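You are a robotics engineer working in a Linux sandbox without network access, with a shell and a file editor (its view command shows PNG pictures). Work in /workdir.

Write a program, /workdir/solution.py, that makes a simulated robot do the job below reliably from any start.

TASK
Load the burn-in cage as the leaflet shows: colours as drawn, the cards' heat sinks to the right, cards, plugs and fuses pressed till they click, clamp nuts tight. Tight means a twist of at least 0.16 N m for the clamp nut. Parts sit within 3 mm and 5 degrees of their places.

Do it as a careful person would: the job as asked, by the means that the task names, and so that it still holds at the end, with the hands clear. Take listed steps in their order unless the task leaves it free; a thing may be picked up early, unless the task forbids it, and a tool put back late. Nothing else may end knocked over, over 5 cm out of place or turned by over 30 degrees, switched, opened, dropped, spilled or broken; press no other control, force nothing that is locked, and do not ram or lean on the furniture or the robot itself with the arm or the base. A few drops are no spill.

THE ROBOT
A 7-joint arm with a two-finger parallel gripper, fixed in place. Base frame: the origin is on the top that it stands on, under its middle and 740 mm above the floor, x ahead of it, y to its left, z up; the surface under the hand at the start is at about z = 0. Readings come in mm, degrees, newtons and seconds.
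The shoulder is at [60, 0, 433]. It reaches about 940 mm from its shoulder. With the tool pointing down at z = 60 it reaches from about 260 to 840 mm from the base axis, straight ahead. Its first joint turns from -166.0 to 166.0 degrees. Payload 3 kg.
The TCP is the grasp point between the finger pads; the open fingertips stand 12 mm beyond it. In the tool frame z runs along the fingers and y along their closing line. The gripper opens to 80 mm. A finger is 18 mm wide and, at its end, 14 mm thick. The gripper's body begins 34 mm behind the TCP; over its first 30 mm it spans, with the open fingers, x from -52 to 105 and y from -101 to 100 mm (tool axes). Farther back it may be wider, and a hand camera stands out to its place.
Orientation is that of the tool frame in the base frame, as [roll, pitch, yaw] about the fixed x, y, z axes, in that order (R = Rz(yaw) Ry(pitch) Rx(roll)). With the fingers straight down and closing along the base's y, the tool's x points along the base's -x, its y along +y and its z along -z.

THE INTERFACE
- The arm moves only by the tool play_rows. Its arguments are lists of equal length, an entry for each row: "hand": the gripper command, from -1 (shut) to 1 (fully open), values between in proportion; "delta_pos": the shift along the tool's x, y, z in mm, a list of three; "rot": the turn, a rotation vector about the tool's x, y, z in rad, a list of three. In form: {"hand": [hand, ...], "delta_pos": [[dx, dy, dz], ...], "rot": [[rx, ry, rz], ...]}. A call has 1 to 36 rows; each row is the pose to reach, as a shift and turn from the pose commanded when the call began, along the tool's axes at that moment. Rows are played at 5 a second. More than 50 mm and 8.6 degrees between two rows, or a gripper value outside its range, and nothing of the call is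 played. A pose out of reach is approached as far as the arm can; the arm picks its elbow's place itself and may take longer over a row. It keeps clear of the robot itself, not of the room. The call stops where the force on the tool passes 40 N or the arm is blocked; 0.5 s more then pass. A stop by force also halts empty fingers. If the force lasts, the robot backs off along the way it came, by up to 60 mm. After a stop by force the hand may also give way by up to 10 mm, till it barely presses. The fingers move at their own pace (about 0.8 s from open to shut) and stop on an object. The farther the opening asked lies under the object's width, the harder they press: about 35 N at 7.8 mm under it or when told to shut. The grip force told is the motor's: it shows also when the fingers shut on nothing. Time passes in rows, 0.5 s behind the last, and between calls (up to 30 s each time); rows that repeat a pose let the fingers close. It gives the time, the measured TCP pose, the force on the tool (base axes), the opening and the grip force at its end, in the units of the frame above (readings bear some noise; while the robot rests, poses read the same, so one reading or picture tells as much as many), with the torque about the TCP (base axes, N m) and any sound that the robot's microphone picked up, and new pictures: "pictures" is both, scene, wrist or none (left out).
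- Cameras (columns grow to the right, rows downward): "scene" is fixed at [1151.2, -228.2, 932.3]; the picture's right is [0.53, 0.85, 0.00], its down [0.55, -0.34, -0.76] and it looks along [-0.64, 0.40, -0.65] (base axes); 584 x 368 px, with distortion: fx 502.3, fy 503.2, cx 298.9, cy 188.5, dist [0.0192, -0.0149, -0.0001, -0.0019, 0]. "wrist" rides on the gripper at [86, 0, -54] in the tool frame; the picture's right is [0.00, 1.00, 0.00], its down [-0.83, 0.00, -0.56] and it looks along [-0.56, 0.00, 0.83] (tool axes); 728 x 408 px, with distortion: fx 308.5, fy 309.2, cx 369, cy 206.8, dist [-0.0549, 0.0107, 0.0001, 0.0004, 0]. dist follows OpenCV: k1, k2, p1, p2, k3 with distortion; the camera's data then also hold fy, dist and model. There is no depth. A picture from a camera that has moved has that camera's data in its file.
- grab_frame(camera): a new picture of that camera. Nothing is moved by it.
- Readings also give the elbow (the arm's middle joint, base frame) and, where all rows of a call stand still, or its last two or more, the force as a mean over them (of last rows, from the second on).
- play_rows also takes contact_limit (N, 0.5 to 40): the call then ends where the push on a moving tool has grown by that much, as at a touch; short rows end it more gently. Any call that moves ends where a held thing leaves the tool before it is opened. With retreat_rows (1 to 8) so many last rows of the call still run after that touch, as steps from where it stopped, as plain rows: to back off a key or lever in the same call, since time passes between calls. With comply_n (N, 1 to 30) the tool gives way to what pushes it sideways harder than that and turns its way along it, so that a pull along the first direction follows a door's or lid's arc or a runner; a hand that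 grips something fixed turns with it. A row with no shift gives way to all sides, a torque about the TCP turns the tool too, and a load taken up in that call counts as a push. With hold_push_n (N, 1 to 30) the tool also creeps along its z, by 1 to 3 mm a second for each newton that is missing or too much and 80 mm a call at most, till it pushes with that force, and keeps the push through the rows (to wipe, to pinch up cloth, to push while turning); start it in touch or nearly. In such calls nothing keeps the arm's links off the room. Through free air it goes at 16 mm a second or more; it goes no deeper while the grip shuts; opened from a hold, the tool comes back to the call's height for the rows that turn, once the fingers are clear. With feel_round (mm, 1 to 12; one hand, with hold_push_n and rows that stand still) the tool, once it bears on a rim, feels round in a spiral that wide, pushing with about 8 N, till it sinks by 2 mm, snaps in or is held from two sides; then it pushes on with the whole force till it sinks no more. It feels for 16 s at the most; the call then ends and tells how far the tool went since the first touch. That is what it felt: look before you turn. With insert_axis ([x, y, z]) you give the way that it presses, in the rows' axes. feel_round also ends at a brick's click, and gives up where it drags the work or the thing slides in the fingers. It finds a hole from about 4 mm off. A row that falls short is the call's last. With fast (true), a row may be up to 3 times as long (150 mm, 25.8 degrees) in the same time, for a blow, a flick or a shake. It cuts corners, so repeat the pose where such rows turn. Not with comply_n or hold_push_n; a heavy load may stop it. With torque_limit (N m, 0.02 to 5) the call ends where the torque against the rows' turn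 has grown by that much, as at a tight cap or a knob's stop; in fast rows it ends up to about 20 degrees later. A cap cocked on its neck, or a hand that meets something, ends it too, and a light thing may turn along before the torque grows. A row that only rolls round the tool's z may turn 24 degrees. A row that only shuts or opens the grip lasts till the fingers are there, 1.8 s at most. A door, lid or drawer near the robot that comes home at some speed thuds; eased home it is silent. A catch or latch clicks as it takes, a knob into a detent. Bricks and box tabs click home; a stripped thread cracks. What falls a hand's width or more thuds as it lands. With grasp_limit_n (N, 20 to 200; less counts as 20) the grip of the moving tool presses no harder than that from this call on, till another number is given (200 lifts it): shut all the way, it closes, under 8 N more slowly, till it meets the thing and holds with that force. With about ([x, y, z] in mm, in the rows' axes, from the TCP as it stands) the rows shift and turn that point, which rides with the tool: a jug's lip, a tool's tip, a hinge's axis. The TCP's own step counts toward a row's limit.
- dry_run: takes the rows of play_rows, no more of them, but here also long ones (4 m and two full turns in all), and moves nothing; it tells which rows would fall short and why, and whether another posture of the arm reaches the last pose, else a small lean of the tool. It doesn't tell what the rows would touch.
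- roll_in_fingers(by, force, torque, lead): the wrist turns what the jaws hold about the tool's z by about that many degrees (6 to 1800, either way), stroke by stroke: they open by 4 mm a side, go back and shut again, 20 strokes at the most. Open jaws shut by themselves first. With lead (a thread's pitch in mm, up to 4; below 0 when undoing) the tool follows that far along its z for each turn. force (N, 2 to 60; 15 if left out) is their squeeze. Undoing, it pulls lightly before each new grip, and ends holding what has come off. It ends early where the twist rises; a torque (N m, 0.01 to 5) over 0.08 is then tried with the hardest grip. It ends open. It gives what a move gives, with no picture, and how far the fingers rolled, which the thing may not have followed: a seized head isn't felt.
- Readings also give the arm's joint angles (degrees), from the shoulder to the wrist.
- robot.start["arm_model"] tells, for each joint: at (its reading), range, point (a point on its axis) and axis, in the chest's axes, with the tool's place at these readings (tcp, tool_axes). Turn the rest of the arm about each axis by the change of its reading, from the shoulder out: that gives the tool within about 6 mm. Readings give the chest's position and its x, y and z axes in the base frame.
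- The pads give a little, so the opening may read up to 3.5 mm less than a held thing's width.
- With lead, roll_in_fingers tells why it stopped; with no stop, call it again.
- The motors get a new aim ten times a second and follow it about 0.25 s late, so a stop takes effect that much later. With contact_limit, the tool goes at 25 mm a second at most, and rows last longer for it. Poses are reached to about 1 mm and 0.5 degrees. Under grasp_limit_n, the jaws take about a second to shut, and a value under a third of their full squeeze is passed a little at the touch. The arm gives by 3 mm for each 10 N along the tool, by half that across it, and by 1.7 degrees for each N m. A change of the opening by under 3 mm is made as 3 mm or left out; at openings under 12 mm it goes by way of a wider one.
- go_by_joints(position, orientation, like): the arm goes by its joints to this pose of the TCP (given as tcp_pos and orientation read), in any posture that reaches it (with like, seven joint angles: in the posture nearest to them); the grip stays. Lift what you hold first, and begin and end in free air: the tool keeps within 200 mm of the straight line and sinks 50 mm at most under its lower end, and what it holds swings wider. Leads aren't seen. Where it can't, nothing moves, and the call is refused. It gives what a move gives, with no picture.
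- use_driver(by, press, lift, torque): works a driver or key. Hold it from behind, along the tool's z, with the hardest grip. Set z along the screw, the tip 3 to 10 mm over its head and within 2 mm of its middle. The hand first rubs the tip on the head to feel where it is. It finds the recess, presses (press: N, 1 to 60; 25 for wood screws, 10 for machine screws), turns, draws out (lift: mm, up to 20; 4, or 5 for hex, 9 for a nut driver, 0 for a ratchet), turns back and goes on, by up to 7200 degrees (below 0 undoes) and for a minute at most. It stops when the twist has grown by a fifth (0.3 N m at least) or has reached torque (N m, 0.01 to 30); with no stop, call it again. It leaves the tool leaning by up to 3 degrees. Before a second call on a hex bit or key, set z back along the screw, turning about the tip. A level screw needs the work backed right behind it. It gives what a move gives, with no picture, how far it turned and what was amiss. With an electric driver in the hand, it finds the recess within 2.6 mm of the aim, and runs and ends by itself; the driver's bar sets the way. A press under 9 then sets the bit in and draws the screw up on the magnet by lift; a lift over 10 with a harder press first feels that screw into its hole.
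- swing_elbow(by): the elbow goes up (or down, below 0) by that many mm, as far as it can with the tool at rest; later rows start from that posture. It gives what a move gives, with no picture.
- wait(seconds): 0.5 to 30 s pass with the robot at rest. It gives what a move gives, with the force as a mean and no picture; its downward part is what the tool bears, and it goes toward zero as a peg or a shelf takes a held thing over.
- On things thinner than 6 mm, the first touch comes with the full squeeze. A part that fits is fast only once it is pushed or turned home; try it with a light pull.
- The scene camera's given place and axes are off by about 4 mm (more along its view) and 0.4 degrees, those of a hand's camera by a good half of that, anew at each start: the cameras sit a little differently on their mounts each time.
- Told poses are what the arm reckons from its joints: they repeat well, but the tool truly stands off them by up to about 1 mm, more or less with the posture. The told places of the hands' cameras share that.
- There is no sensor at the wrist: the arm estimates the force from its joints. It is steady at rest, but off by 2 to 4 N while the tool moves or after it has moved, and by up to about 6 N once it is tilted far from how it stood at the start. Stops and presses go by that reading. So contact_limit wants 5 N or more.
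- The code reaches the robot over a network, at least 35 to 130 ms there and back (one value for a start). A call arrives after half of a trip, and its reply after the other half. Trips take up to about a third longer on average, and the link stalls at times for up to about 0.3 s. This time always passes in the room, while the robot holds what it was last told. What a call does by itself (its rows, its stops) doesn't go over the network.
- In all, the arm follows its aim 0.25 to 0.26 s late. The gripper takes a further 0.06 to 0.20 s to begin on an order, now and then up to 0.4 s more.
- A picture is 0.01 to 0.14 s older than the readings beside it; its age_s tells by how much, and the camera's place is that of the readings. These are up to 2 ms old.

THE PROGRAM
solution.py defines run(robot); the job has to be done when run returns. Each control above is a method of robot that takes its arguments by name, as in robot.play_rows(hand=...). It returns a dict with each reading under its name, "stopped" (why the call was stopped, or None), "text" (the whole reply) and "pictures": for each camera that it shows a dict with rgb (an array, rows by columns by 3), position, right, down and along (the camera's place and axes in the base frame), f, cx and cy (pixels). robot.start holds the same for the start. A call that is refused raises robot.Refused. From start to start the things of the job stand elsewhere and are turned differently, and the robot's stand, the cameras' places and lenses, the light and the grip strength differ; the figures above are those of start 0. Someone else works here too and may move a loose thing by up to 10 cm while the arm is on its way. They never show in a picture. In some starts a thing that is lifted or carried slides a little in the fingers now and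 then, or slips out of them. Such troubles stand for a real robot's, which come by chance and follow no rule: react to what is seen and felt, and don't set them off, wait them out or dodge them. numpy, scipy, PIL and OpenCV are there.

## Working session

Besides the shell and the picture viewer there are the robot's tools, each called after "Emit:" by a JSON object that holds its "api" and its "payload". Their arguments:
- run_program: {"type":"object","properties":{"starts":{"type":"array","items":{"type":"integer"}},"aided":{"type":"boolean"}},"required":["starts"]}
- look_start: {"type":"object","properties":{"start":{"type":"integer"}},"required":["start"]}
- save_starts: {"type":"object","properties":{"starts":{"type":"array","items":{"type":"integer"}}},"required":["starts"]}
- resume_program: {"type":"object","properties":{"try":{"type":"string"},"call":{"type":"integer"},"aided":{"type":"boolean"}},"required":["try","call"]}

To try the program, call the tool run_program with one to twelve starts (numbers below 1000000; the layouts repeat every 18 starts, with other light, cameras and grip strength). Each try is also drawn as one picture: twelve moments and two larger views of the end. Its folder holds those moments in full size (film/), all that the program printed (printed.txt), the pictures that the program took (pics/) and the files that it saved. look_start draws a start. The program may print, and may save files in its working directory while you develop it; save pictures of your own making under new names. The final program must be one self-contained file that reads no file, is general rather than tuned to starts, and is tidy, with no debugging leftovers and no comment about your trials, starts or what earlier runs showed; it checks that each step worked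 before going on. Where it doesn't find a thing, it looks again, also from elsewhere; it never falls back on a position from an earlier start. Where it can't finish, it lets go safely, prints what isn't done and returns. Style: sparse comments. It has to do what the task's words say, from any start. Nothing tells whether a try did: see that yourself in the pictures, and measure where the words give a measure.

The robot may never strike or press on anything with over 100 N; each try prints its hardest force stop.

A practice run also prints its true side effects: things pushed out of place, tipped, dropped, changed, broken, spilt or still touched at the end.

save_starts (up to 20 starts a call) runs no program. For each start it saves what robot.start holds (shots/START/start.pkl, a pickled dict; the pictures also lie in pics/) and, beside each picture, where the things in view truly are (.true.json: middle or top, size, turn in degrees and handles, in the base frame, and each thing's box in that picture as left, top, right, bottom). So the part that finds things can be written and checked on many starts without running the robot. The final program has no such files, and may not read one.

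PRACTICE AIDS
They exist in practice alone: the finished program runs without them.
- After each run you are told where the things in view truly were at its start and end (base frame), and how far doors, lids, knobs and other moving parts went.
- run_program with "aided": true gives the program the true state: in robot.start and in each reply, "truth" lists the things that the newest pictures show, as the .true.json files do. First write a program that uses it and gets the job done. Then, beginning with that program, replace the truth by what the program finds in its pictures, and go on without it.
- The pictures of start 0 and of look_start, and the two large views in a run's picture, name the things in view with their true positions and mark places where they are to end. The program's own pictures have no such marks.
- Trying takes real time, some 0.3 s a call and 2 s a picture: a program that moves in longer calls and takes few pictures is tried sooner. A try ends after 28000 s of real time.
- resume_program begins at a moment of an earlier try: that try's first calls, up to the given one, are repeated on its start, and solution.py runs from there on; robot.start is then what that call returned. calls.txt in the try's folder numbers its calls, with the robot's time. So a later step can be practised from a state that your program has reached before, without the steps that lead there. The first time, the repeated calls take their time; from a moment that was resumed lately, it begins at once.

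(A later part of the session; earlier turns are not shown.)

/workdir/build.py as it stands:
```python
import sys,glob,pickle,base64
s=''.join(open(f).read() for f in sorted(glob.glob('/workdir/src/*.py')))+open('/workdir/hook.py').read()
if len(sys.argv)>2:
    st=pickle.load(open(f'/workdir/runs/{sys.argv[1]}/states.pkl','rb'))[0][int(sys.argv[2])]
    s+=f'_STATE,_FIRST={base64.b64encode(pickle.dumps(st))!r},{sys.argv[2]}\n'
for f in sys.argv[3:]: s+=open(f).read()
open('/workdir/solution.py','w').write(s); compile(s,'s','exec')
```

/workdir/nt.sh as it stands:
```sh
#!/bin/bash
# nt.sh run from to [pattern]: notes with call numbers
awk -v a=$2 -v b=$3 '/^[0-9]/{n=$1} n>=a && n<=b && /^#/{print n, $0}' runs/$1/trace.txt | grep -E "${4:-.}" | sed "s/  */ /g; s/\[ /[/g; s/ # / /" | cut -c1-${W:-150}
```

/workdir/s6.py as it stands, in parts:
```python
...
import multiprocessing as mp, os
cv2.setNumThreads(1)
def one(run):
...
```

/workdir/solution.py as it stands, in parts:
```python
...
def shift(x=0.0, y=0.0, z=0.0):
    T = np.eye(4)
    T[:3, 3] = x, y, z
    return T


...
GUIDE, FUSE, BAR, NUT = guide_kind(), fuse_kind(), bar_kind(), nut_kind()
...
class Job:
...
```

```bash
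cd /workdir && sed -i 's/^cv2.setNumThreads(1)/cv2.setNumThreads(1); import dev; dev.note=lambda *a:None/' s6.py && time python3 s6.py; sed -n 140,270p src/e_arm.py
```

```text
021_start198 [ 0.4 -0.2  0.4] [-0.03 -0.08  0.25] n 19 score 0.63 -> 0.71 min 0.56 cpu 23 g[-258,96,33]0.65 g[-258,152,33]0.63 n[269,173,15]0.83 n[145,175,15]0.82
021_start199 [0.6 0.2 0.3] [ 0.06 -0.13  0.28] n 19 score 0.60 -> 0.69 min 0.61 cpu 41 g[-258,96,33]0.69 g[-258,152,33]0.68 n[167,121,15]0.89 n[261,198,11]0.61
021_start204 [ 0.1  0.3 -0.2] [ 0.06 -0.03  0.05] n 19 score 0.72 -> 0.72 min 0.58 cpu 23 g[-258,96,33]0.72 g[-258,152,33]0.65 n[270,140,15]0.87 n[120,206,12]0.68
021_start205 [-0.5  0.6 -0.1] [ 0.13  0.08 -0.42] n 19 score 0.52 -> 0.65 min 0.45 cpu 26 g[-258,96,33]0.68 g[-258,152,33]0.65 n[164,155,15]0.88 n[248,204,7]0.68
021_start207 [-0.5  0.9 -0. ] [ 0.18  0.1  -0.03] n 19 score 0.69 -> 0.68 min 0.53 cpu 26 g[-258,96,33]0.67 g[-258,152,33]0.60 n[179,127,15]0.86 n[270,140,15]0.83
021_start212 [ 0.1 -0.3 -0. ] [-0.06 -0.03  0.14] n 19 score 0.69 -> 0.72 min 0.57 cpu 26 g[-258,96,33]0.66 g[-258,152,33]0.57 n[272,156,15]0.85 n[193,176,15]0.81
021_start213 [ 0.4  0.9 -0.3] [ 0.2  -0.08  0.29] n 19 score 0.62 -> 0.71 min 0.59 cpu 26 g[-258,96,33]0.69 g[-258,152,33]0.59 n[270,140,15]0.87 n[225,114,15]0.86
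021_start214 [ 0.5  0.5 -0.1] [ 0.12 -0.09  0.05] n 19 score 0.69 -> 0.69 min 0.50 cpu 26 g[-258,96,33]0.70 g[-258,152,33]0.59 n[102,163,15]0.89 n[271,204,7]0.71
021_start215 [-0.6  0.5  0.1] [ 0.11  0.15 -0.62] n 19 score 0.51 -> 0.70 min 0.56 cpu 26 g[-258,96,33]0.69 g[-258,152,33]0.66 n[270,140,15]0.86 n[207,189,15]0.69
        inward = unit((self.shoulder[:3, 3] - tool[:3, 3]) * (1, 1, 0))
        for sideways in (0, 0.3, -0.3, -0.6):
            found = self.posture(shift(*(Z + sideways * inward) * height) @ tool, joints)
            if found and np.abs(found[0] - joints).max() < 60:
                return found[0]
        return None

    def route(self, goal):
        """Postures that lead to the goal's, by way of higher ones where that is needed, or None."""
        start, obstacles = self.joints, self.obstacles()
        heights = sorted(itertools.product((0, 50, 110, 190, 280), repeat=2), key=sum)
        ups = {h: self.raised(start, h) for h in {pair[0] for pair in heights}}
        downs = {h: self.raised(goal, h) for h in ups}
        for margin, (up, down) in itertools.product((25, 12), heights):
            if ups[up] is None or downs[down] is None:
                continue
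            nodes = [start] + [ups[up]] * bool(up) + [downs[down]] * bool(down) + [goal]
            if all(self.room_at(q, obstacles).min() >= margin for q in nodes[1:-1]) and all(
                    self.path_is_free(a, b, obstacles, margin) for a, b in zip(nodes, nodes[1:])):
                return nodes
        return self.detour(start, goal, obstacles, 15) or self.detour(start, goal, obstacles, 7) or None

    def detour(self, start, goal, obstacles, margin):
        """Postures between two others, found by growing a random tree from each."""
        rng, ends = np.random.default_rng(0), [(q, self.room_at(q, obstacles) - 1) for q in (start, goal)]
        bounds = self.limits[:, 0] + 3, self.limits[:, 1] - 3

        def free_stretch(a, b):
            count = int(norm((b - a) * LEVERS) / 25) + 1
            for k in range(count):
                q = a + (b - a) * (k + 1) / count
                least = np.minimum(*(room + norm((q - end) * LEVERS) / 30 for end, room in ends)).clip(None, margin)
                if np.any(self.room_at(q, obstacles) < least) or link_frames(q)[-1][2, 2] > 0.2:
                    return k / count
            return 1.0

        def grow(tree, target):
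            branch = min(tree, key=lambda branch: norm((branch[-1] - target) * LEVERS))
            share = free_stretch(branch[-1], target)
            if share:
                tree.append(branch + [branch[-1] + (target - branch[-1]) * share])
            return share

        def length(nodes):
            return sum(norm((b - a) * LEVERS) for a, b in zip(nodes, nodes[1:]))

        def pulled_tight(nodes):
            for _ in range(150):
                if len(nodes) > 2:
                    k = rng.integers(1, len(nodes) - 1)
                    before, via, after = nodes[k - 1:k + 2]
                    moved = np.clip(via + ((before + after) / 2 - via) * rng.uniform(0, 0.7, 7), *bounds)
                    for piece in ([before, after], [before, moved, after])[rng.random() > 0.2:]:
                        if length(piece) < length([before, via, after]) and all(free_stretch(*pair) == 1 for pair in zip(piece, piece[1:])):
                            nodes = nodes[:k - 1] + piece + nodes[k + 2:]
                            break
            return nodes

        trees, ways = ([[start]], [[goal]]), []
        for k in range(600):
            mine, other = trees[k % 2], trees[1 - k % 2]
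            target = rng.normal(mine[rng.integers(len(mine))][-1], rng.choice((30, 70, 150)) / LEVERS)
            if not self.was_refused(target) and grow(mine, np.clip(target, *bounds)) and grow(other, mine[-1][-1]) == 1:
                ways.append(trees[0][-1][:-1] + trees[1][-1][::-1])
            if len(ways) == 5:
                break
        return ways and pulled_tight(min(ways, key=length))

    def swing(self, a, b, goal=None):
        """Moves by the joints, in pieces over which the tool goes almost straight; tells whether the robot agreed."""
        first, middle, last = (self.shoulder @ link_frames(q)[-1] for q in (a, (a + b) / 2, b))
        if norm(middle[:3, 3] - (first[:3, 3] + last[:3, 3]) / 2) < 20 and np.abs(b - a).max() < 120:
            aim = last if goal is None else goal
            T = inverse(self.base) @ aim
            angles = Rotation.from_matrix(T[:3, :3]).as_euler("xyz", degrees=True)
            try:
                why = self.call("go_by_joints", position=T[:3, 3].tolist(), orientation=angles.tolist(), like=b.tolist())
            except self.robot.Refused:
                if np.abs(b - a).max() < 15:
                    self.refused.append(b)
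                    return False
            else:
                self.aim = self.pose if why else aim
                if why:
                    raise Trouble("a move was stopped")
                return True
        return self.swing(a, (a + b) / 2) and self.swing((a + b) / 2, b, goal)

    def go(self, goal, near=None):
        """Goes to a pose by a free way; tells whether there was one."""
        for _ in range(4):
            found = self.posture(goal, near)
            nodes = found and self.route(found[0])
            if not nodes:
                break
            if all(self.swing(a, b, goal if b is nodes[-1] else None) for a, b in zip(nodes, nodes[1:])):
                return True
        return False

    def travel(self, goal, near):
        if not self.go(goal, near):
            raise Trouble("the arm found no free way")

    # -- pictures

    def look(self, goal=None, step=25.0):
        """Takes a picture, here or at the end of a straight move."""
        if not (self.play([self.aim], pictures="wrist") if goal is None else self.line(goal, step, 2, pictures="wrist")):
            raise Trouble("a move was stopped")
        view = View(self.reading["pictures"]["wrist"], self.pose @ self.mount, self.pose, self.reading["opening"], self.gain)
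        view.hide_box(carry(self.base, STAND_BOXES)[0])
        return view

    def look_at(self, point, distance, yaws=range(0, 360, 30), leans=(-30, -15, 0), square=0.0):
        """Points the hand's camera at a place from the handiest of these sides and takes a picture."""
        obstacles, options = self.obstacles(), []
        for yaw, (rank, lean) in itertools.product(yaws, enumerate(leans)):
            tool = hand_down((0, 0, 0), yaw, lean)
            tool = shift(*(point - apply(tool @ self.mount, distance * Z))) @ tool
            found = self.posture(tool)
            if found:
                options.append((found[1] + rank + np.abs(found[0] - self.joints).max() / 60 + square * abs(tool[1, 1]), tool, found[0]))
        options.sort(key=lambda option: option[0])
        for _, tool, joints in itertools.islice((option for option in options if self.room_at(option[2], obstacles).min() > 25), 2):
            if self.go(tool, joints):
                return self.look()
        return None
real	2m24.904s
user	4m30.347s
sys	0m3.057s
```

```bash
cd /workdir && cat > x_jam.py <<'E'

_true_seat, _press, _jam = Job.true_seat, Job.press, [True]
def _ts(self, views):
    seat = _true_seat(self, views)
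    return shift(x=2.6) @ seat if _jam[0] and self.kind is FUSE and self.arm.held else seat
def _pr(self, part, seat):
    if part.kind is FUSE: _jam[0] = False
    return _press(self, part, seat)
Job.true_seat, Job.press = _ts, _pr
E
python3 build.py && python3 lint.py | grep -v "^unused [a-z0-9_]* in"; cat x_jam.py >> solution.py && python3 -c "import solution"
```

```text
undefined self in top
unused globals ['plug_kind', 'card_kind', 'PIN_Z']
unused attrs []
```

Emit:
{"api": "run_program", "payload": {"starts": [222,233,218,220,227,219,221,224,226], "aided": true}}

```text
start 222: the program ran to its end; ended at 1408 s after 586 calls; force stops 0; side effects: none; picture: runs/022_start222/film.png
truly, at the start (base frame, mm): card guide middle [97.0, 383.0, 33.0], turned 0.0 degrees; card guide middle [97.0, 439.0, 33.0], turned 180.0 degrees; hold-down bar middle [615.0, 357.0, 20.0], turned 0.0 degrees; red driver card middle [110.0, 305.0, 50.0], turned 0.0 degrees; red load plug middle [565.0, 249.0, 16.0], turned -53.0 degrees; blue driver card middle [2.0, 305.0, 50.0], turned 0.0 degrees; blue load plug middle [657.0, 315.0, 16.0], turned 91.0 degrees; yellow driver card middle [146.0, 305.0, 50.0], turned 0.0 degrees; yellow load plug middle [530.0, 215.0, 23.0], turned 0.0 degrees; yellow driver card middle [38.0, 305.0, 50.0], turned 0.0 degrees; yellow load plug middle [603.0, 312.0, 16.0], turned -84.0 degrees; red driver card middle [182.0, 305.0, 50.0], turned 0.0 degrees; red load plug middle [530.0, 277.0, 23.0], turned 0.0 degrees; blue driver card middle [74.0, 305.0, 50.0], turned 0.0 degrees; blue load plug middle [649.0, 211.0, 16.0], turned 136.0 degrees; cartridge fuse middle [707.0, 238.0, 13.0], turned 27.0 degrees
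truly, at the end (base frame, mm): card guide middle [355.0, 366.0, 57.0], turned -180.0 degrees; card guide middle [355.0, 282.0, 57.0], turned 0.0 degrees; hold-down bar middle [355.0, 325.0, 119.0], turned -180.0 degrees; red driver card middle [405.0, 325.0, 74.0], turned 0.0 degrees; red load plug middle [403.0, 247.0, 50.0], turned -180.0 degrees; blue driver card middle [309.0, 324.0, 74.0], turned 0.0 degrees; blue load plug middle [307.0, 247.0, 50.0], turned 0.0 degrees; yellow driver card middle [373.0, 325.0, 74.0], turned 0.0 degrees; yellow load plug middle [339.0, 247.0, 50.0], turned 0.0 degrees; yellow driver card middle [341.0, 325.0, 74.0], turned 0.0 degrees; yellow load plug middle [371.0, 247.0, 50.0], turned 0.0 degrees; red driver card middle [277.0, 325.0, 74.0], turned 0.0 degrees; red load plug middle [275.0, 247.0, 50.0], turned 180.0 degrees; blue driver card middle [436.0, 325.0, 74.0], turned 0.0 degrees; blue load plug middle [435.0, 247.0, 50.0], turned 0.0 degrees; cartridge fuse middle [401.0, 212.0, 41.0], turned 0.0 degrees
The cage is loaded.
calls 586 cpu 183 MB 406

start 233: the program ran to its end; ended at 1352 s after 542 calls; force stops 0; side effects: none; picture: runs/022_start233/film.png
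truly, at the start (base frame, mm): card guide middle [97.0, 383.0, 33.0], turned 0.0 degrees; card guide middle [97.0, 439.0, 33.0], turned 180.0 degrees; hold-down bar middle [615.0, 357.0, 20.0], turned 0.0 degrees; red driver card middle [110.0, 305.0, 50.0], turned 0.0 degrees; red load plug middle [580.0, 215.0, 23.0], turned 0.0 degrees; blue driver card middle [2.0, 305.0, 50.0], turned 0.0 degrees; blue load plug middle [630.0, 277.0, 23.0], turned 0.0 degrees; yellow driver card middle [146.0, 305.0, 50.0], turned 0.0 degrees; yellow load plug middle [555.0, 169.0, 13.0], turned -90.0 degrees; yellow driver card middle [38.0, 305.0, 50.0], turned 0.0 degrees; yellow load plug middle [580.0, 277.0, 23.0], turned 0.0 degrees; red driver card middle [182.0, 305.0, 50.0], turned 0.0 degrees; red load plug middle [526.0, 319.0, 16.0], turned 45.0 degrees; blue driver card middle [74.0, 305.0, 50.0], turned 0.0 degrees; blue load plug middle [630.0, 215.0, 23.0], turned 0.0 degrees; cartridge fuse middle [647.0, 166.0, 5.0], turned -174.0 degrees
truly, at the end (base frame, mm): card guide middle [355.0, 366.0, 57.0], turned -180.0 degrees; card guide middle [355.0, 282.0, 57.0], turned 0.0 degrees; hold-down bar middle [356.0, 324.0, 119.0], turned -180.0 degrees; red driver card middle [404.0, 324.0, 74.0], turned 1.0 degrees; red load plug middle [275.0, 246.0, 50.0], turned 0.0 degrees; blue driver card middle [309.0, 324.0, 74.0], turned 0.0 degrees; blue load plug middle [307.0, 246.0, 50.0], turned 0.0 degrees; yellow driver card middle [373.0, 325.0, 74.0], turned 0.0 degrees; yellow load plug middle [371.0, 247.0, 50.0], turned -180.0 degrees; yellow driver card middle [341.0, 324.0, 74.0], turned 1.0 degrees; yellow load plug middle [339.0, 246.0, 50.0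], turned 0.0 degrees; red driver card middle [277.0, 324.0, 74.0], turned 0.0 degrees; red load plug middle [403.0, 247.0, 50.0], turned 0.0 degrees; blue driver card middle [437.0, 324.0, 74.0], turned 0.0 degrees; blue load plug middle [435.0, 247.0, 50.0], turned 0.0 degrees; cartridge fuse middle [401.0, 212.0, 41.0], turned -180.0 degrees
! 335 no red plug lay where it could be gripped
The cage is loaded.
calls 542 cpu 190 MB 423

start 218: the program ran to its end; ended at 2123 s after 880 calls; force stops 2, the hardest at 40 N; side effects: none; picture: runs/022_start218/film.png
truly, at the start (base frame, mm): card guide middle [753.0, 267.0, 33.0], turned -180.0 degrees; card guide middle [753.0, 211.0, 33.0], turned 0.0 degrees; hold-down bar middle [235.0, 293.0, 20.0], turned -180.0 degrees; red driver card middle [740.0, 345.0, 50.0], turned -180.0 degrees; red load plug middle [270.0, 435.0, 23.0], turned -180.0 degrees; blue driver card middle [848.0, 345.0, 50.0], turned -180.0 degrees; blue load plug middle [219.0, 327.0, 16.0], turned 160.0 degrees; yellow driver card middle [704.0, 345.0, 50.0], turned -180.0 degrees; yellow load plug middle [306.0, 486.0, 13.0], turned 90.0 degrees; yellow driver card middle [812.0, 345.0, 50.0], turned -180.0 degrees; yellow load plug middle [251.0, 350.0, 16.0], turned 169.0 degrees; red driver card middle [668.0, 345.0, 50.0], turned -180.0 degrees; red load plug middle [316.0, 330.0, 16.0], turned 116.0 degrees; blue driver card middle [776.0, 345.0, 50.0], turned -180.0 degrees; blue load plug middle [226.0, 456.0, 16.0], turned 52.0 degrees; cartridge fuse middle [85.0, 449.0, 5.0], turned 87.0 degrees
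truly, at the end (base frame, mm): card guide middle [499.0, 287.0, 57.0], turned -2.0 degrees; card guide middle [503.0, 371.0, 57.0], turned 178.0 degrees; hold-down bar middle [501.0, 329.0, 119.0], turned 177.0 degrees; red driver card middle [452.0, 330.0, 74.0], turned 178.0 degrees; red load plug middle [584.0, 402.0, 50.0], turned 177.0 degrees; blue driver card middle [420.0, 333.0, 74.0], turned 178.0 degrees; blue load plug middle [424.0, 409.0, 50.0], turned 178.0 degrees; yellow driver card middle [516.0, 329.0, 74.0], turned 177.0 degrees; yellow load plug middle [488.0, 406.0, 50.0], turned -2.0 degrees; yellow driver card middle [484.0, 331.0, 74.0], turned 178.0 degrees; yellow load plug middle [520.0, 405.0, 50.0], turned 177.0 degrees; red driver card middle [580.0, 326.0, 74.0], turned 178.0 degrees; red load plug middle [456.0, 408.0, 50.0], turned 177.0 degrees; blue driver card middle [548.0, 328.0, 74.0], turned 177.0 degrees; blue load plug middle [552.0, 404.0, 50.0], turned 177.0 degrees; cartridge fuse middle [550.0, 439.0, 41.0], turned -2.0 degrees
! 470 the fuse did not click home
! 517 the fuse has slid too far in the fingers
! 576 the fuse did not click home
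! 609 the fuse was not gripped well
! 643 the fuse was not gripped well
! 690 the fuse did not click home
! 721 the fuse is not where it was
The cage is loaded.
calls 880 cpu 426 MB 437

start 220: the program ran to its end; ended at 1606 s after 671 calls; force stops 0; side effects: none; picture: runs/022_start220/film.png
truly, at the start (base frame, mm): card guide middle [-3.0, 383.0, 33.0], turned 0.0 degrees; card guide middle [-3.0, 439.0, 33.0], turned 180.0 degrees; hold-down bar middle [515.0, 357.0, 20.0], turned 0.0 degrees; red driver card middle [10.0, 305.0, 50.0], turned 0.0 degrees; red load plug middle [488.0, 234.0, 16.0], turned 60.0 degrees; blue driver card middle [-98.0, 305.0, 50.0], turned 0.0 degrees; blue load plug middle [553.0, 312.0, 16.0], turned 49.0 degrees; yellow driver card middle [46.0, 305.0, 50.0], turned 0.0 degrees; yellow load plug middle [451.0, 157.0, 8.0], turned -119.0 degrees; yellow driver card middle [-62.0, 305.0, 50.0], turned 0.0 degrees; yellow load plug middle [480.0, 277.0, 23.0], turned 0.0 degrees; red driver card middle [82.0, 305.0, 50.0], turned 0.0 degrees; red load plug middle [430.0, 277.0, 23.0], turned 0.0 degrees; blue driver card middle [-26.0, 305.0, 50.0], turned 0.0 degrees; blue load plug middle [533.0, 198.0, 16.0], turned -179.0 degrees; cartridge fuse middle [570.0, 242.0, 13.0], turned -46.0 degrees
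truly, at the end (base frame, mm): card guide middle [256.0, 366.0, 57.0], turned 180.0 degrees; card guide middle [256.0, 282.0, 57.0], turned 0.0 degrees; hold-down bar middle [254.0, 324.0, 119.0], turned 180.0 degrees; red driver card middle [177.0, 325.0, 74.0], turned 0.0 degrees; red load plug middle [303.0, 246.0, 50.0], turned 0.0 degrees; blue driver card middle [337.0, 324.0, 74.0], turned 0.0 degrees; blue load plug middle [335.0, 246.0, 50.0], turned 0.0 degrees; yellow driver card middle [240.0, 325.0, 74.0], turned 0.0 degrees; yellow load plug middle [271.0, 246.0, 50.0], turned 0.0 degrees; yellow driver card middle [273.0, 325.0, 74.0], turned 0.0 degrees; yellow load plug middle [239.0, 246.0, 50.0], turned 0.0 degrees; red driver card middle [305.0, 324.0, 74.0], turned 0.0 degrees; red load plug middle [175.0, 247.0, 50.0], turned 180.0 degrees; blue driver card middle [209.0, 325.0, 74.0], turned 0.0 degrees; blue load plug middle [207.0, 247.0, 50.0], turned -180.0 degrees; cartridge fuse middle [299.0, 211.0, 41.0], turned 0.0 degrees
! 48 the guide slipped out of the fingers
! 85 the guide slipped out of the fingers
! 158 the red card slipped out of the fingers
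! 394 the fingers met something at the yellow plug
The cage is loaded.
calls 671 cpu 253 MB 414

start 227: the program ran to its end; ended at 1582 s after 693 calls; force stops 1, the hardest at 40 N; side effects: none; picture: runs/022_start227/film.png
truly, at the start (base frame, mm): card guide middle [269.0, 273.0, 33.0], turned -45.0 degrees; card guide middle [308.0, 313.0, 33.0], turned 135.0 degrees; hold-down bar middle [617.0, -112.0, 20.0], turned -45.0 degrees; red driver card middle [222.0, 209.0, 50.0], turned -45.0 degrees; red load plug middle [438.0, -212.0, 12.0], turned -135.0 degrees; blue driver card middle [146.0, 285.0, 50.0], turned -45.0 degrees; blue load plug middle [571.0, -179.0, 23.0], turned -45.0 degrees; yellow driver card middle [248.0, 183.0, 50.0], turned -45.0 degrees; yellow load plug middle [445.0, -151.0, 16.0], turned -8.0 degrees; yellow driver card middle [172.0, 260.0, 50.0], turned -45.0 degrees; yellow load plug middle [535.0, -143.0, 23.0], turned -45.0 degrees; red driver card middle [273.0, 158.0, 50.0], turned -45.0 degrees; red load plug middle [501.0, -76.0, 16.0], turned -87.0 degrees; blue driver card middle [197.0, 234.0, 50.0], turned -45.0 degrees; blue load plug middle [489.0, -265.0, 8.0], turned -56.0 degrees; cartridge fuse middle [646.0, -304.0, 5.0], turned 7.0 degrees
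truly, at the end (base frame, mm): card guide middle [439.0, 79.0, 57.0], turned 135.0 degrees; card guide middle [379.0, 19.0, 57.0], turned -45.0 degrees; hold-down bar middle [409.0, 49.0, 119.0], turned -45.0 degrees; red driver card middle [354.0, 105.0, 74.0], turned -45.0 degrees; red load plug middle [298.0, 51.0, 50.0], turned -45.0 degrees; blue driver card middle [377.0, 83.0, 74.0], turned -45.0 degrees; blue load plug middle [320.0, 29.0, 50.0], turned 135.0 degrees; yellow driver card middle [422.0, 37.0, 74.0], turned -45.0 degrees; yellow load plug middle [366.0, -17.0, 50.0], turned -45.0 degrees; yellow driver card middle [399.0, 60.0, 74.0], turned -45.0 degrees; yellow load plug middle [343.0, 6.0, 50.0], turned -46.0 degrees; red driver card middle [444.0, 14.0, 74.0], turned -44.0 degrees; red load plug middle [388.0, -39.0, 50.0], turned -45.0 degrees; blue driver card middle [468.0, -8.0, 74.0], turned -45.0 degrees; blue load plug middle [411.0, -62.0, 50.0], turned -45.0 degrees; cartridge fuse middle [298.0, 2.0, 42.0], turned -45.0 degrees
! 246 the blue plug is not where it was
! 530 the fuse did not click home
! 570 the fuse was not gripped well
The cage is loaded.
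calls 693 cpu 203 MB 435

start 219: the program ran to its end; ended at 1593 s after 671 calls; force stops 0; side effects: none; picture: runs/022_start219/film.png
truly, at the start (base frame, mm): card guide middle [97.0, 383.0, 33.0], turned 0.0 degrees; card guide middle [97.0, 439.0, 33.0], turned -180.0 degrees; hold-down bar middle [615.0, 357.0, 20.0], turned 0.0 degrees; red driver card middle [110.0, 305.0, 50.0], turned 0.0 degrees; red load plug middle [580.0, 215.0, 23.0], turned 0.0 degrees; blue driver card middle [2.0, 305.0, 50.0], turned 0.0 degrees; blue load plug middle [676.0, 311.0, 16.0], turned 91.0 degrees; yellow driver card middle [146.0, 305.0, 50.0], turned 0.0 degrees; yellow load plug middle [523.0, 163.0, 8.0], turned -6.0 degrees; yellow driver card middle [38.0, 305.0, 50.0], turned 0.0 degrees; yellow load plug middle [570.0, 275.0, 16.0], turned 69.0 degrees; red driver card middle [182.0, 305.0, 50.0], turned 0.0 degrees; red load plug middle [523.0, 292.0, 16.0], turned -120.0 degrees; blue driver card middle [74.0, 305.0, 50.0], turned 0.0 degrees; blue load plug middle [621.0, 207.0, 16.0], turned -177.0 degrees; cartridge fuse middle [741.0, 200.0, 13.0], turned -54.0 degrees
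truly, at the end (base frame, mm): card guide middle [356.0, 366.0, 57.0], turned -180.0 degrees; card guide middle [356.0, 281.0, 57.0], turned 0.0 degrees; hold-down bar middle [356.0, 324.0, 119.0], turned -180.0 degrees; red driver card middle [405.0, 324.0, 74.0], turned 0.0 degrees; red load plug middle [276.0, 247.0, 50.0], turned 0.0 degrees; blue driver card middle [309.0, 325.0, 74.0], turned 0.0 degrees; blue load plug middle [436.0, 247.0, 50.0], turned 0.0 degrees; yellow driver card middle [373.0, 325.0, 74.0], turned 0.0 degrees; yellow load plug middle [372.0, 247.0, 50.0], turned 0.0 degrees; yellow driver card middle [341.0, 323.0, 74.0], turned 0.0 degrees; yellow load plug middle [340.0, 247.0, 50.0], turned 0.0 degrees; red driver card middle [277.0, 324.0, 74.0], turned 0.0 degrees; red load plug middle [404.0, 247.0, 50.0], turned -180.0 degrees; blue driver card middle [437.0, 325.0, 74.0], turned 0.0 degrees; blue load plug middle [308.0, 247.0, 50.0], turned 0.0 degrees; cartridge fuse middle [310.0, 212.0, 42.0], turned 0.0 degrees
! 491 the fuse did not click home
! 534 something lies where a part was to be set down
The cage is loaded.
calls 671 cpu 273 MB 438

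start 221: the program ran to its end; ended at 1547 s after 607 calls; force stops 0; side effects: none; picture: runs/022_start221/film.png
truly, at the start (base frame, mm): card guide middle [753.0, 267.0, 33.0], turned 180.0 degrees; card guide middle [753.0, 211.0, 33.0], turned 0.0 degrees; hold-down bar middle [235.0, 293.0, 20.0], turned -180.0 degrees; red driver card middle [740.0, 345.0, 50.0], turned 180.0 degrees; red load plug middle [280.0, 412.0, 16.0], turned 58.0 degrees; blue driver card middle [848.0, 345.0, 50.0], turned 180.0 degrees; blue load plug middle [220.0, 373.0, 23.0], turned -180.0 degrees; yellow driver card middle [704.0, 345.0, 50.0], turned 180.0 degrees; yellow load plug middle [333.0, 406.0, 16.0], turned 137.0 degrees; yellow driver card middle [812.0, 345.0, 50.0], turned 180.0 degrees; yellow load plug middle [258.0, 339.0, 16.0], turned 139.0 degrees; red driver card middle [668.0, 345.0, 50.0], turned 180.0 degrees; red load plug middle [307.0, 331.0, 16.0], turned 172.0 degrees; blue driver card middle [776.0, 345.0, 50.0], turned 180.0 degrees; blue load plug middle [235.0, 459.0, 16.0], turned 43.0 degrees; cartridge fuse middle [141.0, 542.0, 5.0], turned -172.0 degrees
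truly, at the end (base frame, mm): card guide middle [495.0, 284.0, 57.0], turned 0.0 degrees; card guide middle [496.0, 369.0, 57.0], turned 180.0 degrees; hold-down bar middle [495.0, 327.0, 119.0], turned 180.0 degrees; red driver card middle [574.0, 327.0, 74.0], turned -180.0 degrees; red load plug middle [575.0, 403.0, 50.0], turned 0.0 degrees; blue driver card middle [414.0, 327.0, 74.0], turned -180.0 degrees; blue load plug middle [543.0, 403.0, 50.0], turned 180.0 degrees; yellow driver card middle [511.0, 327.0, 74.0], turned 180.0 degrees; yellow load plug middle [511.0, 403.0, 50.0], turned -180.0 degrees; yellow driver card middle [478.0, 327.0, 74.0], turned 180.0 degrees; yellow load plug middle [479.0, 403.0, 50.0], turned 180.0 degrees; red driver card middle [446.0, 327.0, 74.0], turned 180.0 degrees; red load plug middle [447.0, 403.0, 50.0], turned 180.0 degrees; blue driver card middle [542.0, 327.0, 74.0], turned 180.0 degrees; blue load plug middle [415.0, 403.0, 50.0], turned 180.0 degrees; cartridge fuse middle [540.0, 438.0, 41.0], turned 180.0 degrees
! 202 the red plug was not gripped well
The cage is loaded.
calls 607 cpu 237 MB 420

start 224: the program ran to its end; ended at 1607 s after 634 calls; force stops 0; side effects: none; picture: runs/022_start224/film.png
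truly, at the start (base frame, mm): card guide middle [753.0, 267.0, 33.0], turned -180.0 degrees; card guide middle [753.0, 211.0, 33.0], turned 0.0 degrees; hold-down bar middle [235.0, 293.0, 20.0], turned -180.0 degrees; red driver card middle [740.0, 345.0, 50.0], turned -180.0 degrees; red load plug middle [241.0, 484.0, 13.0], turned 90.0 degrees; blue driver card middle [848.0, 345.0, 50.0], turned -180.0 degrees; blue load plug middle [220.0, 373.0, 23.0], turned -180.0 degrees; yellow driver card middle [704.0, 345.0, 50.0], turned -180.0 degrees; yellow load plug middle [286.0, 418.0, 16.0], turned 15.0 degrees; yellow driver card middle [812.0, 345.0, 50.0], turned -180.0 degrees; yellow load plug middle [270.0, 373.0, 23.0], turned -180.0 degrees; red driver card middle [668.0, 345.0, 50.0], turned -180.0 degrees; red load plug middle [308.0, 360.0, 16.0], turned -179.0 degrees; blue driver card middle [776.0, 345.0, 50.0], turned -180.0 degrees; blue load plug middle [200.0, 416.0, 16.0], turned 127.0 degrees; cartridge fuse middle [149.0, 532.0, 5.0], turned -11.0 degrees
truly, at the end (base frame, mm): card guide middle [495.0, 284.0, 57.0], turned 0.0 degrees; card guide middle [495.0, 369.0, 57.0], turned 180.0 degrees; hold-down bar middle [496.0, 327.0, 119.0], turned -180.0 degrees; red driver card middle [574.0, 327.0, 74.0], turned -180.0 degrees; red load plug middle [575.0, 403.0, 50.0], turned 180.0 degrees; blue driver card middle [414.0, 327.0, 74.0], turned -180.0 degrees; blue load plug middle [543.0, 403.0, 50.0], turned 180.0 degrees; yellow driver card middle [513.0, 325.0, 74.0], turned 0.0 degrees; yellow load plug middle [479.0, 403.0, 50.0], turned 0.0 degrees; yellow driver card middle [478.0, 327.0, 74.0], turned 180.0 degrees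; yellow load plug middle [511.0, 403.0, 50.0], turned 180.0 degrees; red driver card middle [446.0, 327.0, 74.0], turned 180.0 degrees; red load plug middle [447.0, 403.0, 50.0], turned 180.0 degrees; blue driver card middle [542.0, 327.0, 74.0], turned 180.0 degrees; blue load plug middle [415.0, 403.0, 50.0], turned 180.0 degrees; cartridge fuse middle [540.0, 438.0, 41.0], turned 180.0 degrees
! 85 the red card slipped out of the fingers
! 270 the red plug is not where it was
The cage is loaded.
calls 634 cpu 278 MB 415

start 226: the program ran to its end; ended at 1904 s after 814 calls; force stops 3, the hardest at 40 N; side effects: none; picture: runs/022_start226/film.png
truly, at the start (base frame, mm): card guide middle [97.0, 383.0, 33.0], turned 0.0 degrees; card guide middle [97.0, 439.0, 33.0], turned 180.0 degrees; hold-down bar middle [615.0, 357.0, 20.0], turned 0.0 degrees; red driver card middle [110.0, 305.0, 50.0], turned 0.0 degrees; red load plug middle [606.0, 211.0, 16.0], turned -145.0 degrees; blue driver card middle [2.0, 305.0, 50.0], turned 0.0 degrees; blue load plug middle [630.0, 277.0, 23.0], turned 0.0 degrees; yellow driver card middle [146.0, 305.0, 50.0], turned 0.0 degrees; yellow load plug middle [515.0, 203.0, 16.0], turned 169.0 degrees; yellow driver card middle [38.0, 305.0, 50.0], turned 0.0 degrees; yellow load plug middle [586.0, 297.0, 16.0], turned -156.0 degrees; red driver card middle [182.0, 305.0, 50.0], turned 0.0 degrees; red load plug middle [542.0, 321.0, 16.0], turned -41.0 degrees; blue driver card middle [74.0, 305.0, 50.0], turned 0.0 degrees; blue load plug middle [648.0, 193.0, 16.0], turned -117.0 degrees; cartridge fuse middle [732.0, 151.0, 5.0], turned -156.0 degrees
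truly, at the end (base frame, mm): card guide middle [355.0, 366.0, 57.0], turned 180.0 degrees; card guide middle [355.0, 282.0, 57.0], turned 0.0 degrees; hold-down bar middle [355.0, 324.0, 119.0], turned 180.0 degrees; red driver card middle [405.0, 324.0, 74.0], turned -1.0 degrees; red load plug middle [275.0, 247.0, 50.0], turned 180.0 degrees; blue driver card middle [309.0, 324.0, 74.0], turned 0.0 degrees; blue load plug middle [307.0, 247.0, 50.0], turned 0.0 degrees; yellow driver card middle [373.0, 325.0, 74.0], turned 0.0 degrees; yellow load plug middle [339.0, 247.0, 50.0], turned -180.0 degrees; yellow driver card middle [341.0, 325.0, 74.0], turned 0.0 degrees; yellow load plug middle [371.0, 247.0, 50.0], turned 0.0 degrees; red driver card middle [277.0, 325.0, 74.0], turned 0.0 degrees; red load plug middle [403.0, 247.0, 50.0], turned 0.0 degrees; blue driver card middle [437.0, 325.0, 74.0], turned 0.0 degrees; blue load plug middle [435.0, 247.0, 50.0], turned 0.0 degrees; cartridge fuse middle [401.0, 212.0, 41.0], turned 0.0 degrees
! 296 the yellow plug is not where it was
! 512 the fuse did not click home
! 574 the fuse did not click home
! 635 the fuse did not click home
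! 698 the fuse did not click home
The cage is loaded.
calls 814 cpu 264 MB 442
```

```bash
cd /workdir; W=330 ./nt.sh 022_start224 0 260 "stock|TROUBLE|move|shove|fallen" | cut -c1-250; W=170 ./nt.sh 022_start224 85 260 "yellow card"
```

```text
40 stock 19 gg[-258,96,33]0.70 gg[-258,152,33]0.61 bc[-355,18,50]0.69 rc[-174,18,50]0.65 yc[-210,18,50]0.60 rc[-246,18,50]0.59 yc[-319,18,50]0.57 bc[-283,18,50]0.56 bp[275,-10,23]0.78 yp[225,-10,23]0.76 bp[295,-53,16]0.74 rp[254,-121,13]0.73 rp[187,3
40 move guide 1 [-258, 152, 56] yaw0 lean0/0 w12+10 c0.6 [0, -5, 80] yaw-180 lean-0/0 w12+10 c0.0
58 move guide 7 [-258, 96, 61] yaw-180 lean0/-0 w12+5 c5.7 [0, 79, 85] yaw-0 lean-0/0 w12+10 c1.0
77 move red card 6 [-246, 18, 93] yaw180 lean-0/0 w40+10 c3.0 [-80, 37, 118] yaw-180 lean-0/0 w40+10 c3.0
85 TROUBLE the red card slipped out of the fingers
122 fallen red card [-250. 34. 84.] [-247.12 19.76 57.34] [0.01 -0.49 0.87] 0.82
122 stock 19 rc[-174,17,50]0.73 bc[-354,18,50]0.68 yc[-210,17,50]0.67 bc[-282,18,50]0.64 yc[-318,18,50]0.60 bp[275,-10,23]0.79 yp[209,-55,16]0.74 bp[295,-53,16]0.74 rp[187,3,16]0.71 rp[254,-121,13]0.67 yp[225,-10,23]0.67 ff[345,-169,5]0.73 ff[406,14,
122 move red card 8 [-248, 41, 95] yaw90 lean29/1 w12+10 c1.8 [-80, 37, 129] yaw90 lean-0/0 w12+5 c6.6
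144 move blue card 2 [-282, 20, 89] yaw90 lean12/-0 w12+7 c0.5 [-48, 39, 113] yaw90 lean12/0 w12+7 c1.4
162 move yellow card 4 [-210, 13, 92] yaw90 lean-22/-0 w12+10 c1.1 [-16, 41, 116] yaw-90 lean-22/0 w12+7 c2.7
206 move yellow card 8 [-314, 18, 93] yaw180 lean-22/0 w40+10 c3.6 [20, 37, 117] yaw-180 lean-22/0 w40+10 c4.3
226 move red card 3 [-174, 13, 92] yaw90 lean-22/-0 w12+10 c1.1 [48, 33, 116] yaw90 lean-22/0 w12+7 c2.3
245 move blue card 12 [-348, 18, 92] yaw-180 lean-32/0 w40+10 c4.8 [86, 37, 116] yaw-180 lean-32/0 w40+10 c7.1
162 move yellow card 4 [-210, 13, 92] yaw90 lean-22/-0 w12+10 c1.1 [-16, 41, 116] yaw-90 lean-22/0 w12+7 c2.7
165 sight yellow card [-210.15 17.45 50. ] [0.12 0.12] 0.98
166 sight yellow card [-210.15 17.25 49.99] [0.2 0.07] 0.95
174 hold yellow card [-0.4 1.26] -7.5 0.83
175 hold yellow card [0.17 -0.46] 2.6 0.8
177 set in yellow card [-0.04 0.01 35.63]
178 hold yellow card [0.12 -0.86] 5.4 0.86
180 set in yellow card [-0.04 -0.78 37.58]
181 hold yellow card [-0.16 0.18] -0.7 0.87
183 set in yellow card [-0.65 1.17 4.83]
206 sits yellow card [-1.25 0.52 0.18] [-0.75 -1.05 0.27] 0.84
206 move yellow card 8 [-314, 18, 93] yaw180 lean-22/0 w40+10 c3.6 [20, 37, 117] yaw-180 lean-22/0 w40+10 c4.3
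211 sight yellow card [-317.88 17.74 50.01] [0.29 0.11] 0.87
212 sight yellow card [-317.82 17.82 50.05] [0.11 0.04] 0.87
219 hold yellow card [-2.31 5.56] 0.1 0.93
220 hold yellow card [-0.01 -0. ] -0.0 0.88
222 set in yellow card [-0.16 -0.35 5.59]
226 sits yellow card [-1.16 -0.34 0.24] [0.56 0.45 0.25] 0.92
```

```bash
cd /workdir && cat src/g2_cards.py | head -110
```

```text
# ---------------------------------------------------------------- finding a card that has fallen

HANDLE, MAT_LABEL = np.array([0.0, 0.0, 32.0]), box((-58, 171, 0), (58, 188, MAT_Z))
HANDLE_PROBES = np.array(list(itertools.product((-4, 4), np.linspace(-18, 18, 7), (26, 38))), float)
PLATE_PROBES = np.array([(0, y, z) for y in np.linspace(-36, 36, 9) for z in np.linspace(-26, 26, 7)
                         if abs(y) > 30 or z < -20 or 15 < z < 20], float)
SINK_PROBES = np.array(list(itertools.product((5,), np.linspace(-17, 0, 4), np.linspace(-14, 6, 4))))


class Clues:
    """What the views say for and against a card's handle or plate at a place, beside the known things."""

    def __init__(self, kind, views, known, fixtures):
        self.views, self.maps = views, []
        alike = [p.boxes[0] for p in known if p.kind.colour == kind.colour] + list(fixtures["leaflet"])
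        alike += [MAT_LABEL] * (kind.colour == "yellow")
        others = np.concatenate([p.boxes for p in known] + [boxes for name, boxes in fixtures.items() if name != "unknown"])
        for view in views:
            colour, green = view.photo.mask(kind.colour), view.photo.mask("green")
            new, bare = (view.without(map(corners_of, boxes)).free for boxes in (alike, others))
            handle = colour * new - (1 - colour) * (1 - 0.7 * np.maximum(green, 1 - bare))
            plate = green * (0.4 + 0.6 * bare) - (1 - green) * (1 - colour) * (0.2 + 0.8 * bare)
            self.maps.append([cv2.GaussianBlur((m * view.free).astype(np.float32), (0, 0), 1.5) for m in (handle, plate)])

    def support(self, points, layer):
        total, count = 0, 1.0
        for view, maps in zip(self.views, self.maps):
            uv = view.project(points)
            shown = view.shows(uv) & ((points - view.pose[:3, 3]) @ view.pose[:3, 2] > 20)
            total, count = total + shown * sample(maps[layer], uv), count + shown
        return total / count

    def handles(self, window, count):
        """The likeliest places of a handle: spots of its colour, ranked by how well a whole card suits them."""
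        points = np.array([level_grid(window, 6, z) for z in range(6, 140, 6)])
        scores = gaussian_filter(np.array([self.support(level, 0) for level in points]), 0.7)
        peaks = (scores == maximum_filter(scores, 7)) & (scores > 0)
        spots = points[peaks][np.argsort(-scores[peaks])][:2 * count]
        return sorted(spots, key=lambda spot: -np.sort(self.score(*self.scatter(spot)))[-10:].mean())[:count]

    @staticmethod
    def scatter(handle):
        rng = np.random.default_rng(0)
        return rng.normal(handle, 4, (4000, 3)), Rotation.from_quat(rng.normal(size=(4000, 4))).as_matrix()

    def score(self, places, turns):
        handle, plate = (places[:, None] + (probes - HANDLE) @ np.swapaxes(turns, 1, 2) for probes in (HANDLE_PROBES, PLATE_PROBES))
        sunk = np.clip(ground(plate) - plate[..., 2], 0, None).max(1)
        return self.support(handle, 0).mean(1) + 0.7 * self.support(plate, 1).mean(1) - sunk / 30

    def poses(self, handle):
        """Unlike poses of a card with its handle about here, the likeliest first: a random search."""
        rng, keep, brood = np.random.default_rng(0), 60, 24
        places, turns = self.scatter(handle)
        best = np.argsort(-self.score(places, turns))[:keep]
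        for reach in np.geomspace(3.5, 0.7, 9):
            steps = rng.normal(0, reach, (keep * brood, 6)) * (np.arange(keep * brood) % brood > 0)[:, None]
            places = np.repeat(places[best], brood, 0) + steps[:, :3]
            turns = np.repeat(turns[best], brood, 0) @ Rotation.from_rotvec(steps[:, 3:] * (2, 4, 2), degrees=True).as_matrix()
            scores = self.score(places, turns)
            best = scores.reshape(keep, brood).argmax(1) + brood * np.arange(keep)
        found = []
        for k in best[np.argsort(-scores[best])]:
            pose = shift(*places[k] - turns[k] @ HANDLE)
            pose[:3, :3] = turns[k]
            if all(min(gap(pose, other @ same)[1] for same in (np.eye(4), turn(Z, 180))) > 12 for other in found):
                found.append(pose)
        return found


def heat_sink_evidence(pose, views, blockers):
    """Above 0 if the heat sink is on the side that this pose says: there it hides the plate's green."""
    evidence = 0.0
    for view in views:
        facing = unit(view.pose[:3, 3] - pose[:3, 3]) @ pose[:3, 0]
        points = apply(pose, np.vstack([SINK_PROBES * (np.sign(facing), np.sign(facing), 1), PLATE_PROBES]))
        uv, sink = view.project(points), np.arange(len(points)) < len(SINK_PROBES)
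        shown = view.shows(uv) & ~np.any([shape.hides(corners, points, view.pose[:3, 3]) for shape, corners in blockers], 0)
        if (shown & sink).any() and (shown & ~sink).any():
            green = sample(view.photo.mask("green"), uv)
            evidence += facing * shown[sink].mean() * (0.6 * green[shown & ~sink].mean() - green[shown & sink].mean())
    return evidence


def fit_fallen_card(kind, handle, views, known, fixtures):
    """The card that best explains a handle seen about here."""
    views = best_views(views, kind, shift(*handle - HANDLE), 6)
    clues, blockers = Clues(kind, views, known, fixtures), blockers_near(known, shift(*handle))

    def fitted(start):
        pose, share = fit_part(kind, start, views, (3, 3, 3, 5, 5, 5), (5, 4, 4, 3, 2), blockers)
        return Part(kind, pose, 0.75 * share + 0.25 * clues.score(apply(pose, HANDLE)[None], pose[None, :3, :3])[0])

    part = max(map(fitted, clues.poses(handle)[:8]), key=lambda part: part.score)
    for axis, angle in [(Y, a) for a in (15, -15, 30, -30, 45, -45, 90, -90)] + [(w, a) for w in (X, Z) for a in (12, -12, 25, -25)]:
        if part.score < 0.75:
            part = max(part, fitted(part.pose @ shift(*HANDLE) @ turn(axis, angle) @ shift(*-HANDLE)), key=lambda part: part.score)
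    if heat_sink_evidence(part.pose, views, blockers) < 0:
        part.pose = part.pose @ turn(Z, 180)
    return Part(kind, fit_resting(kind, part.pose, views, blockers, (3, 2))[0], part.score, views)
```

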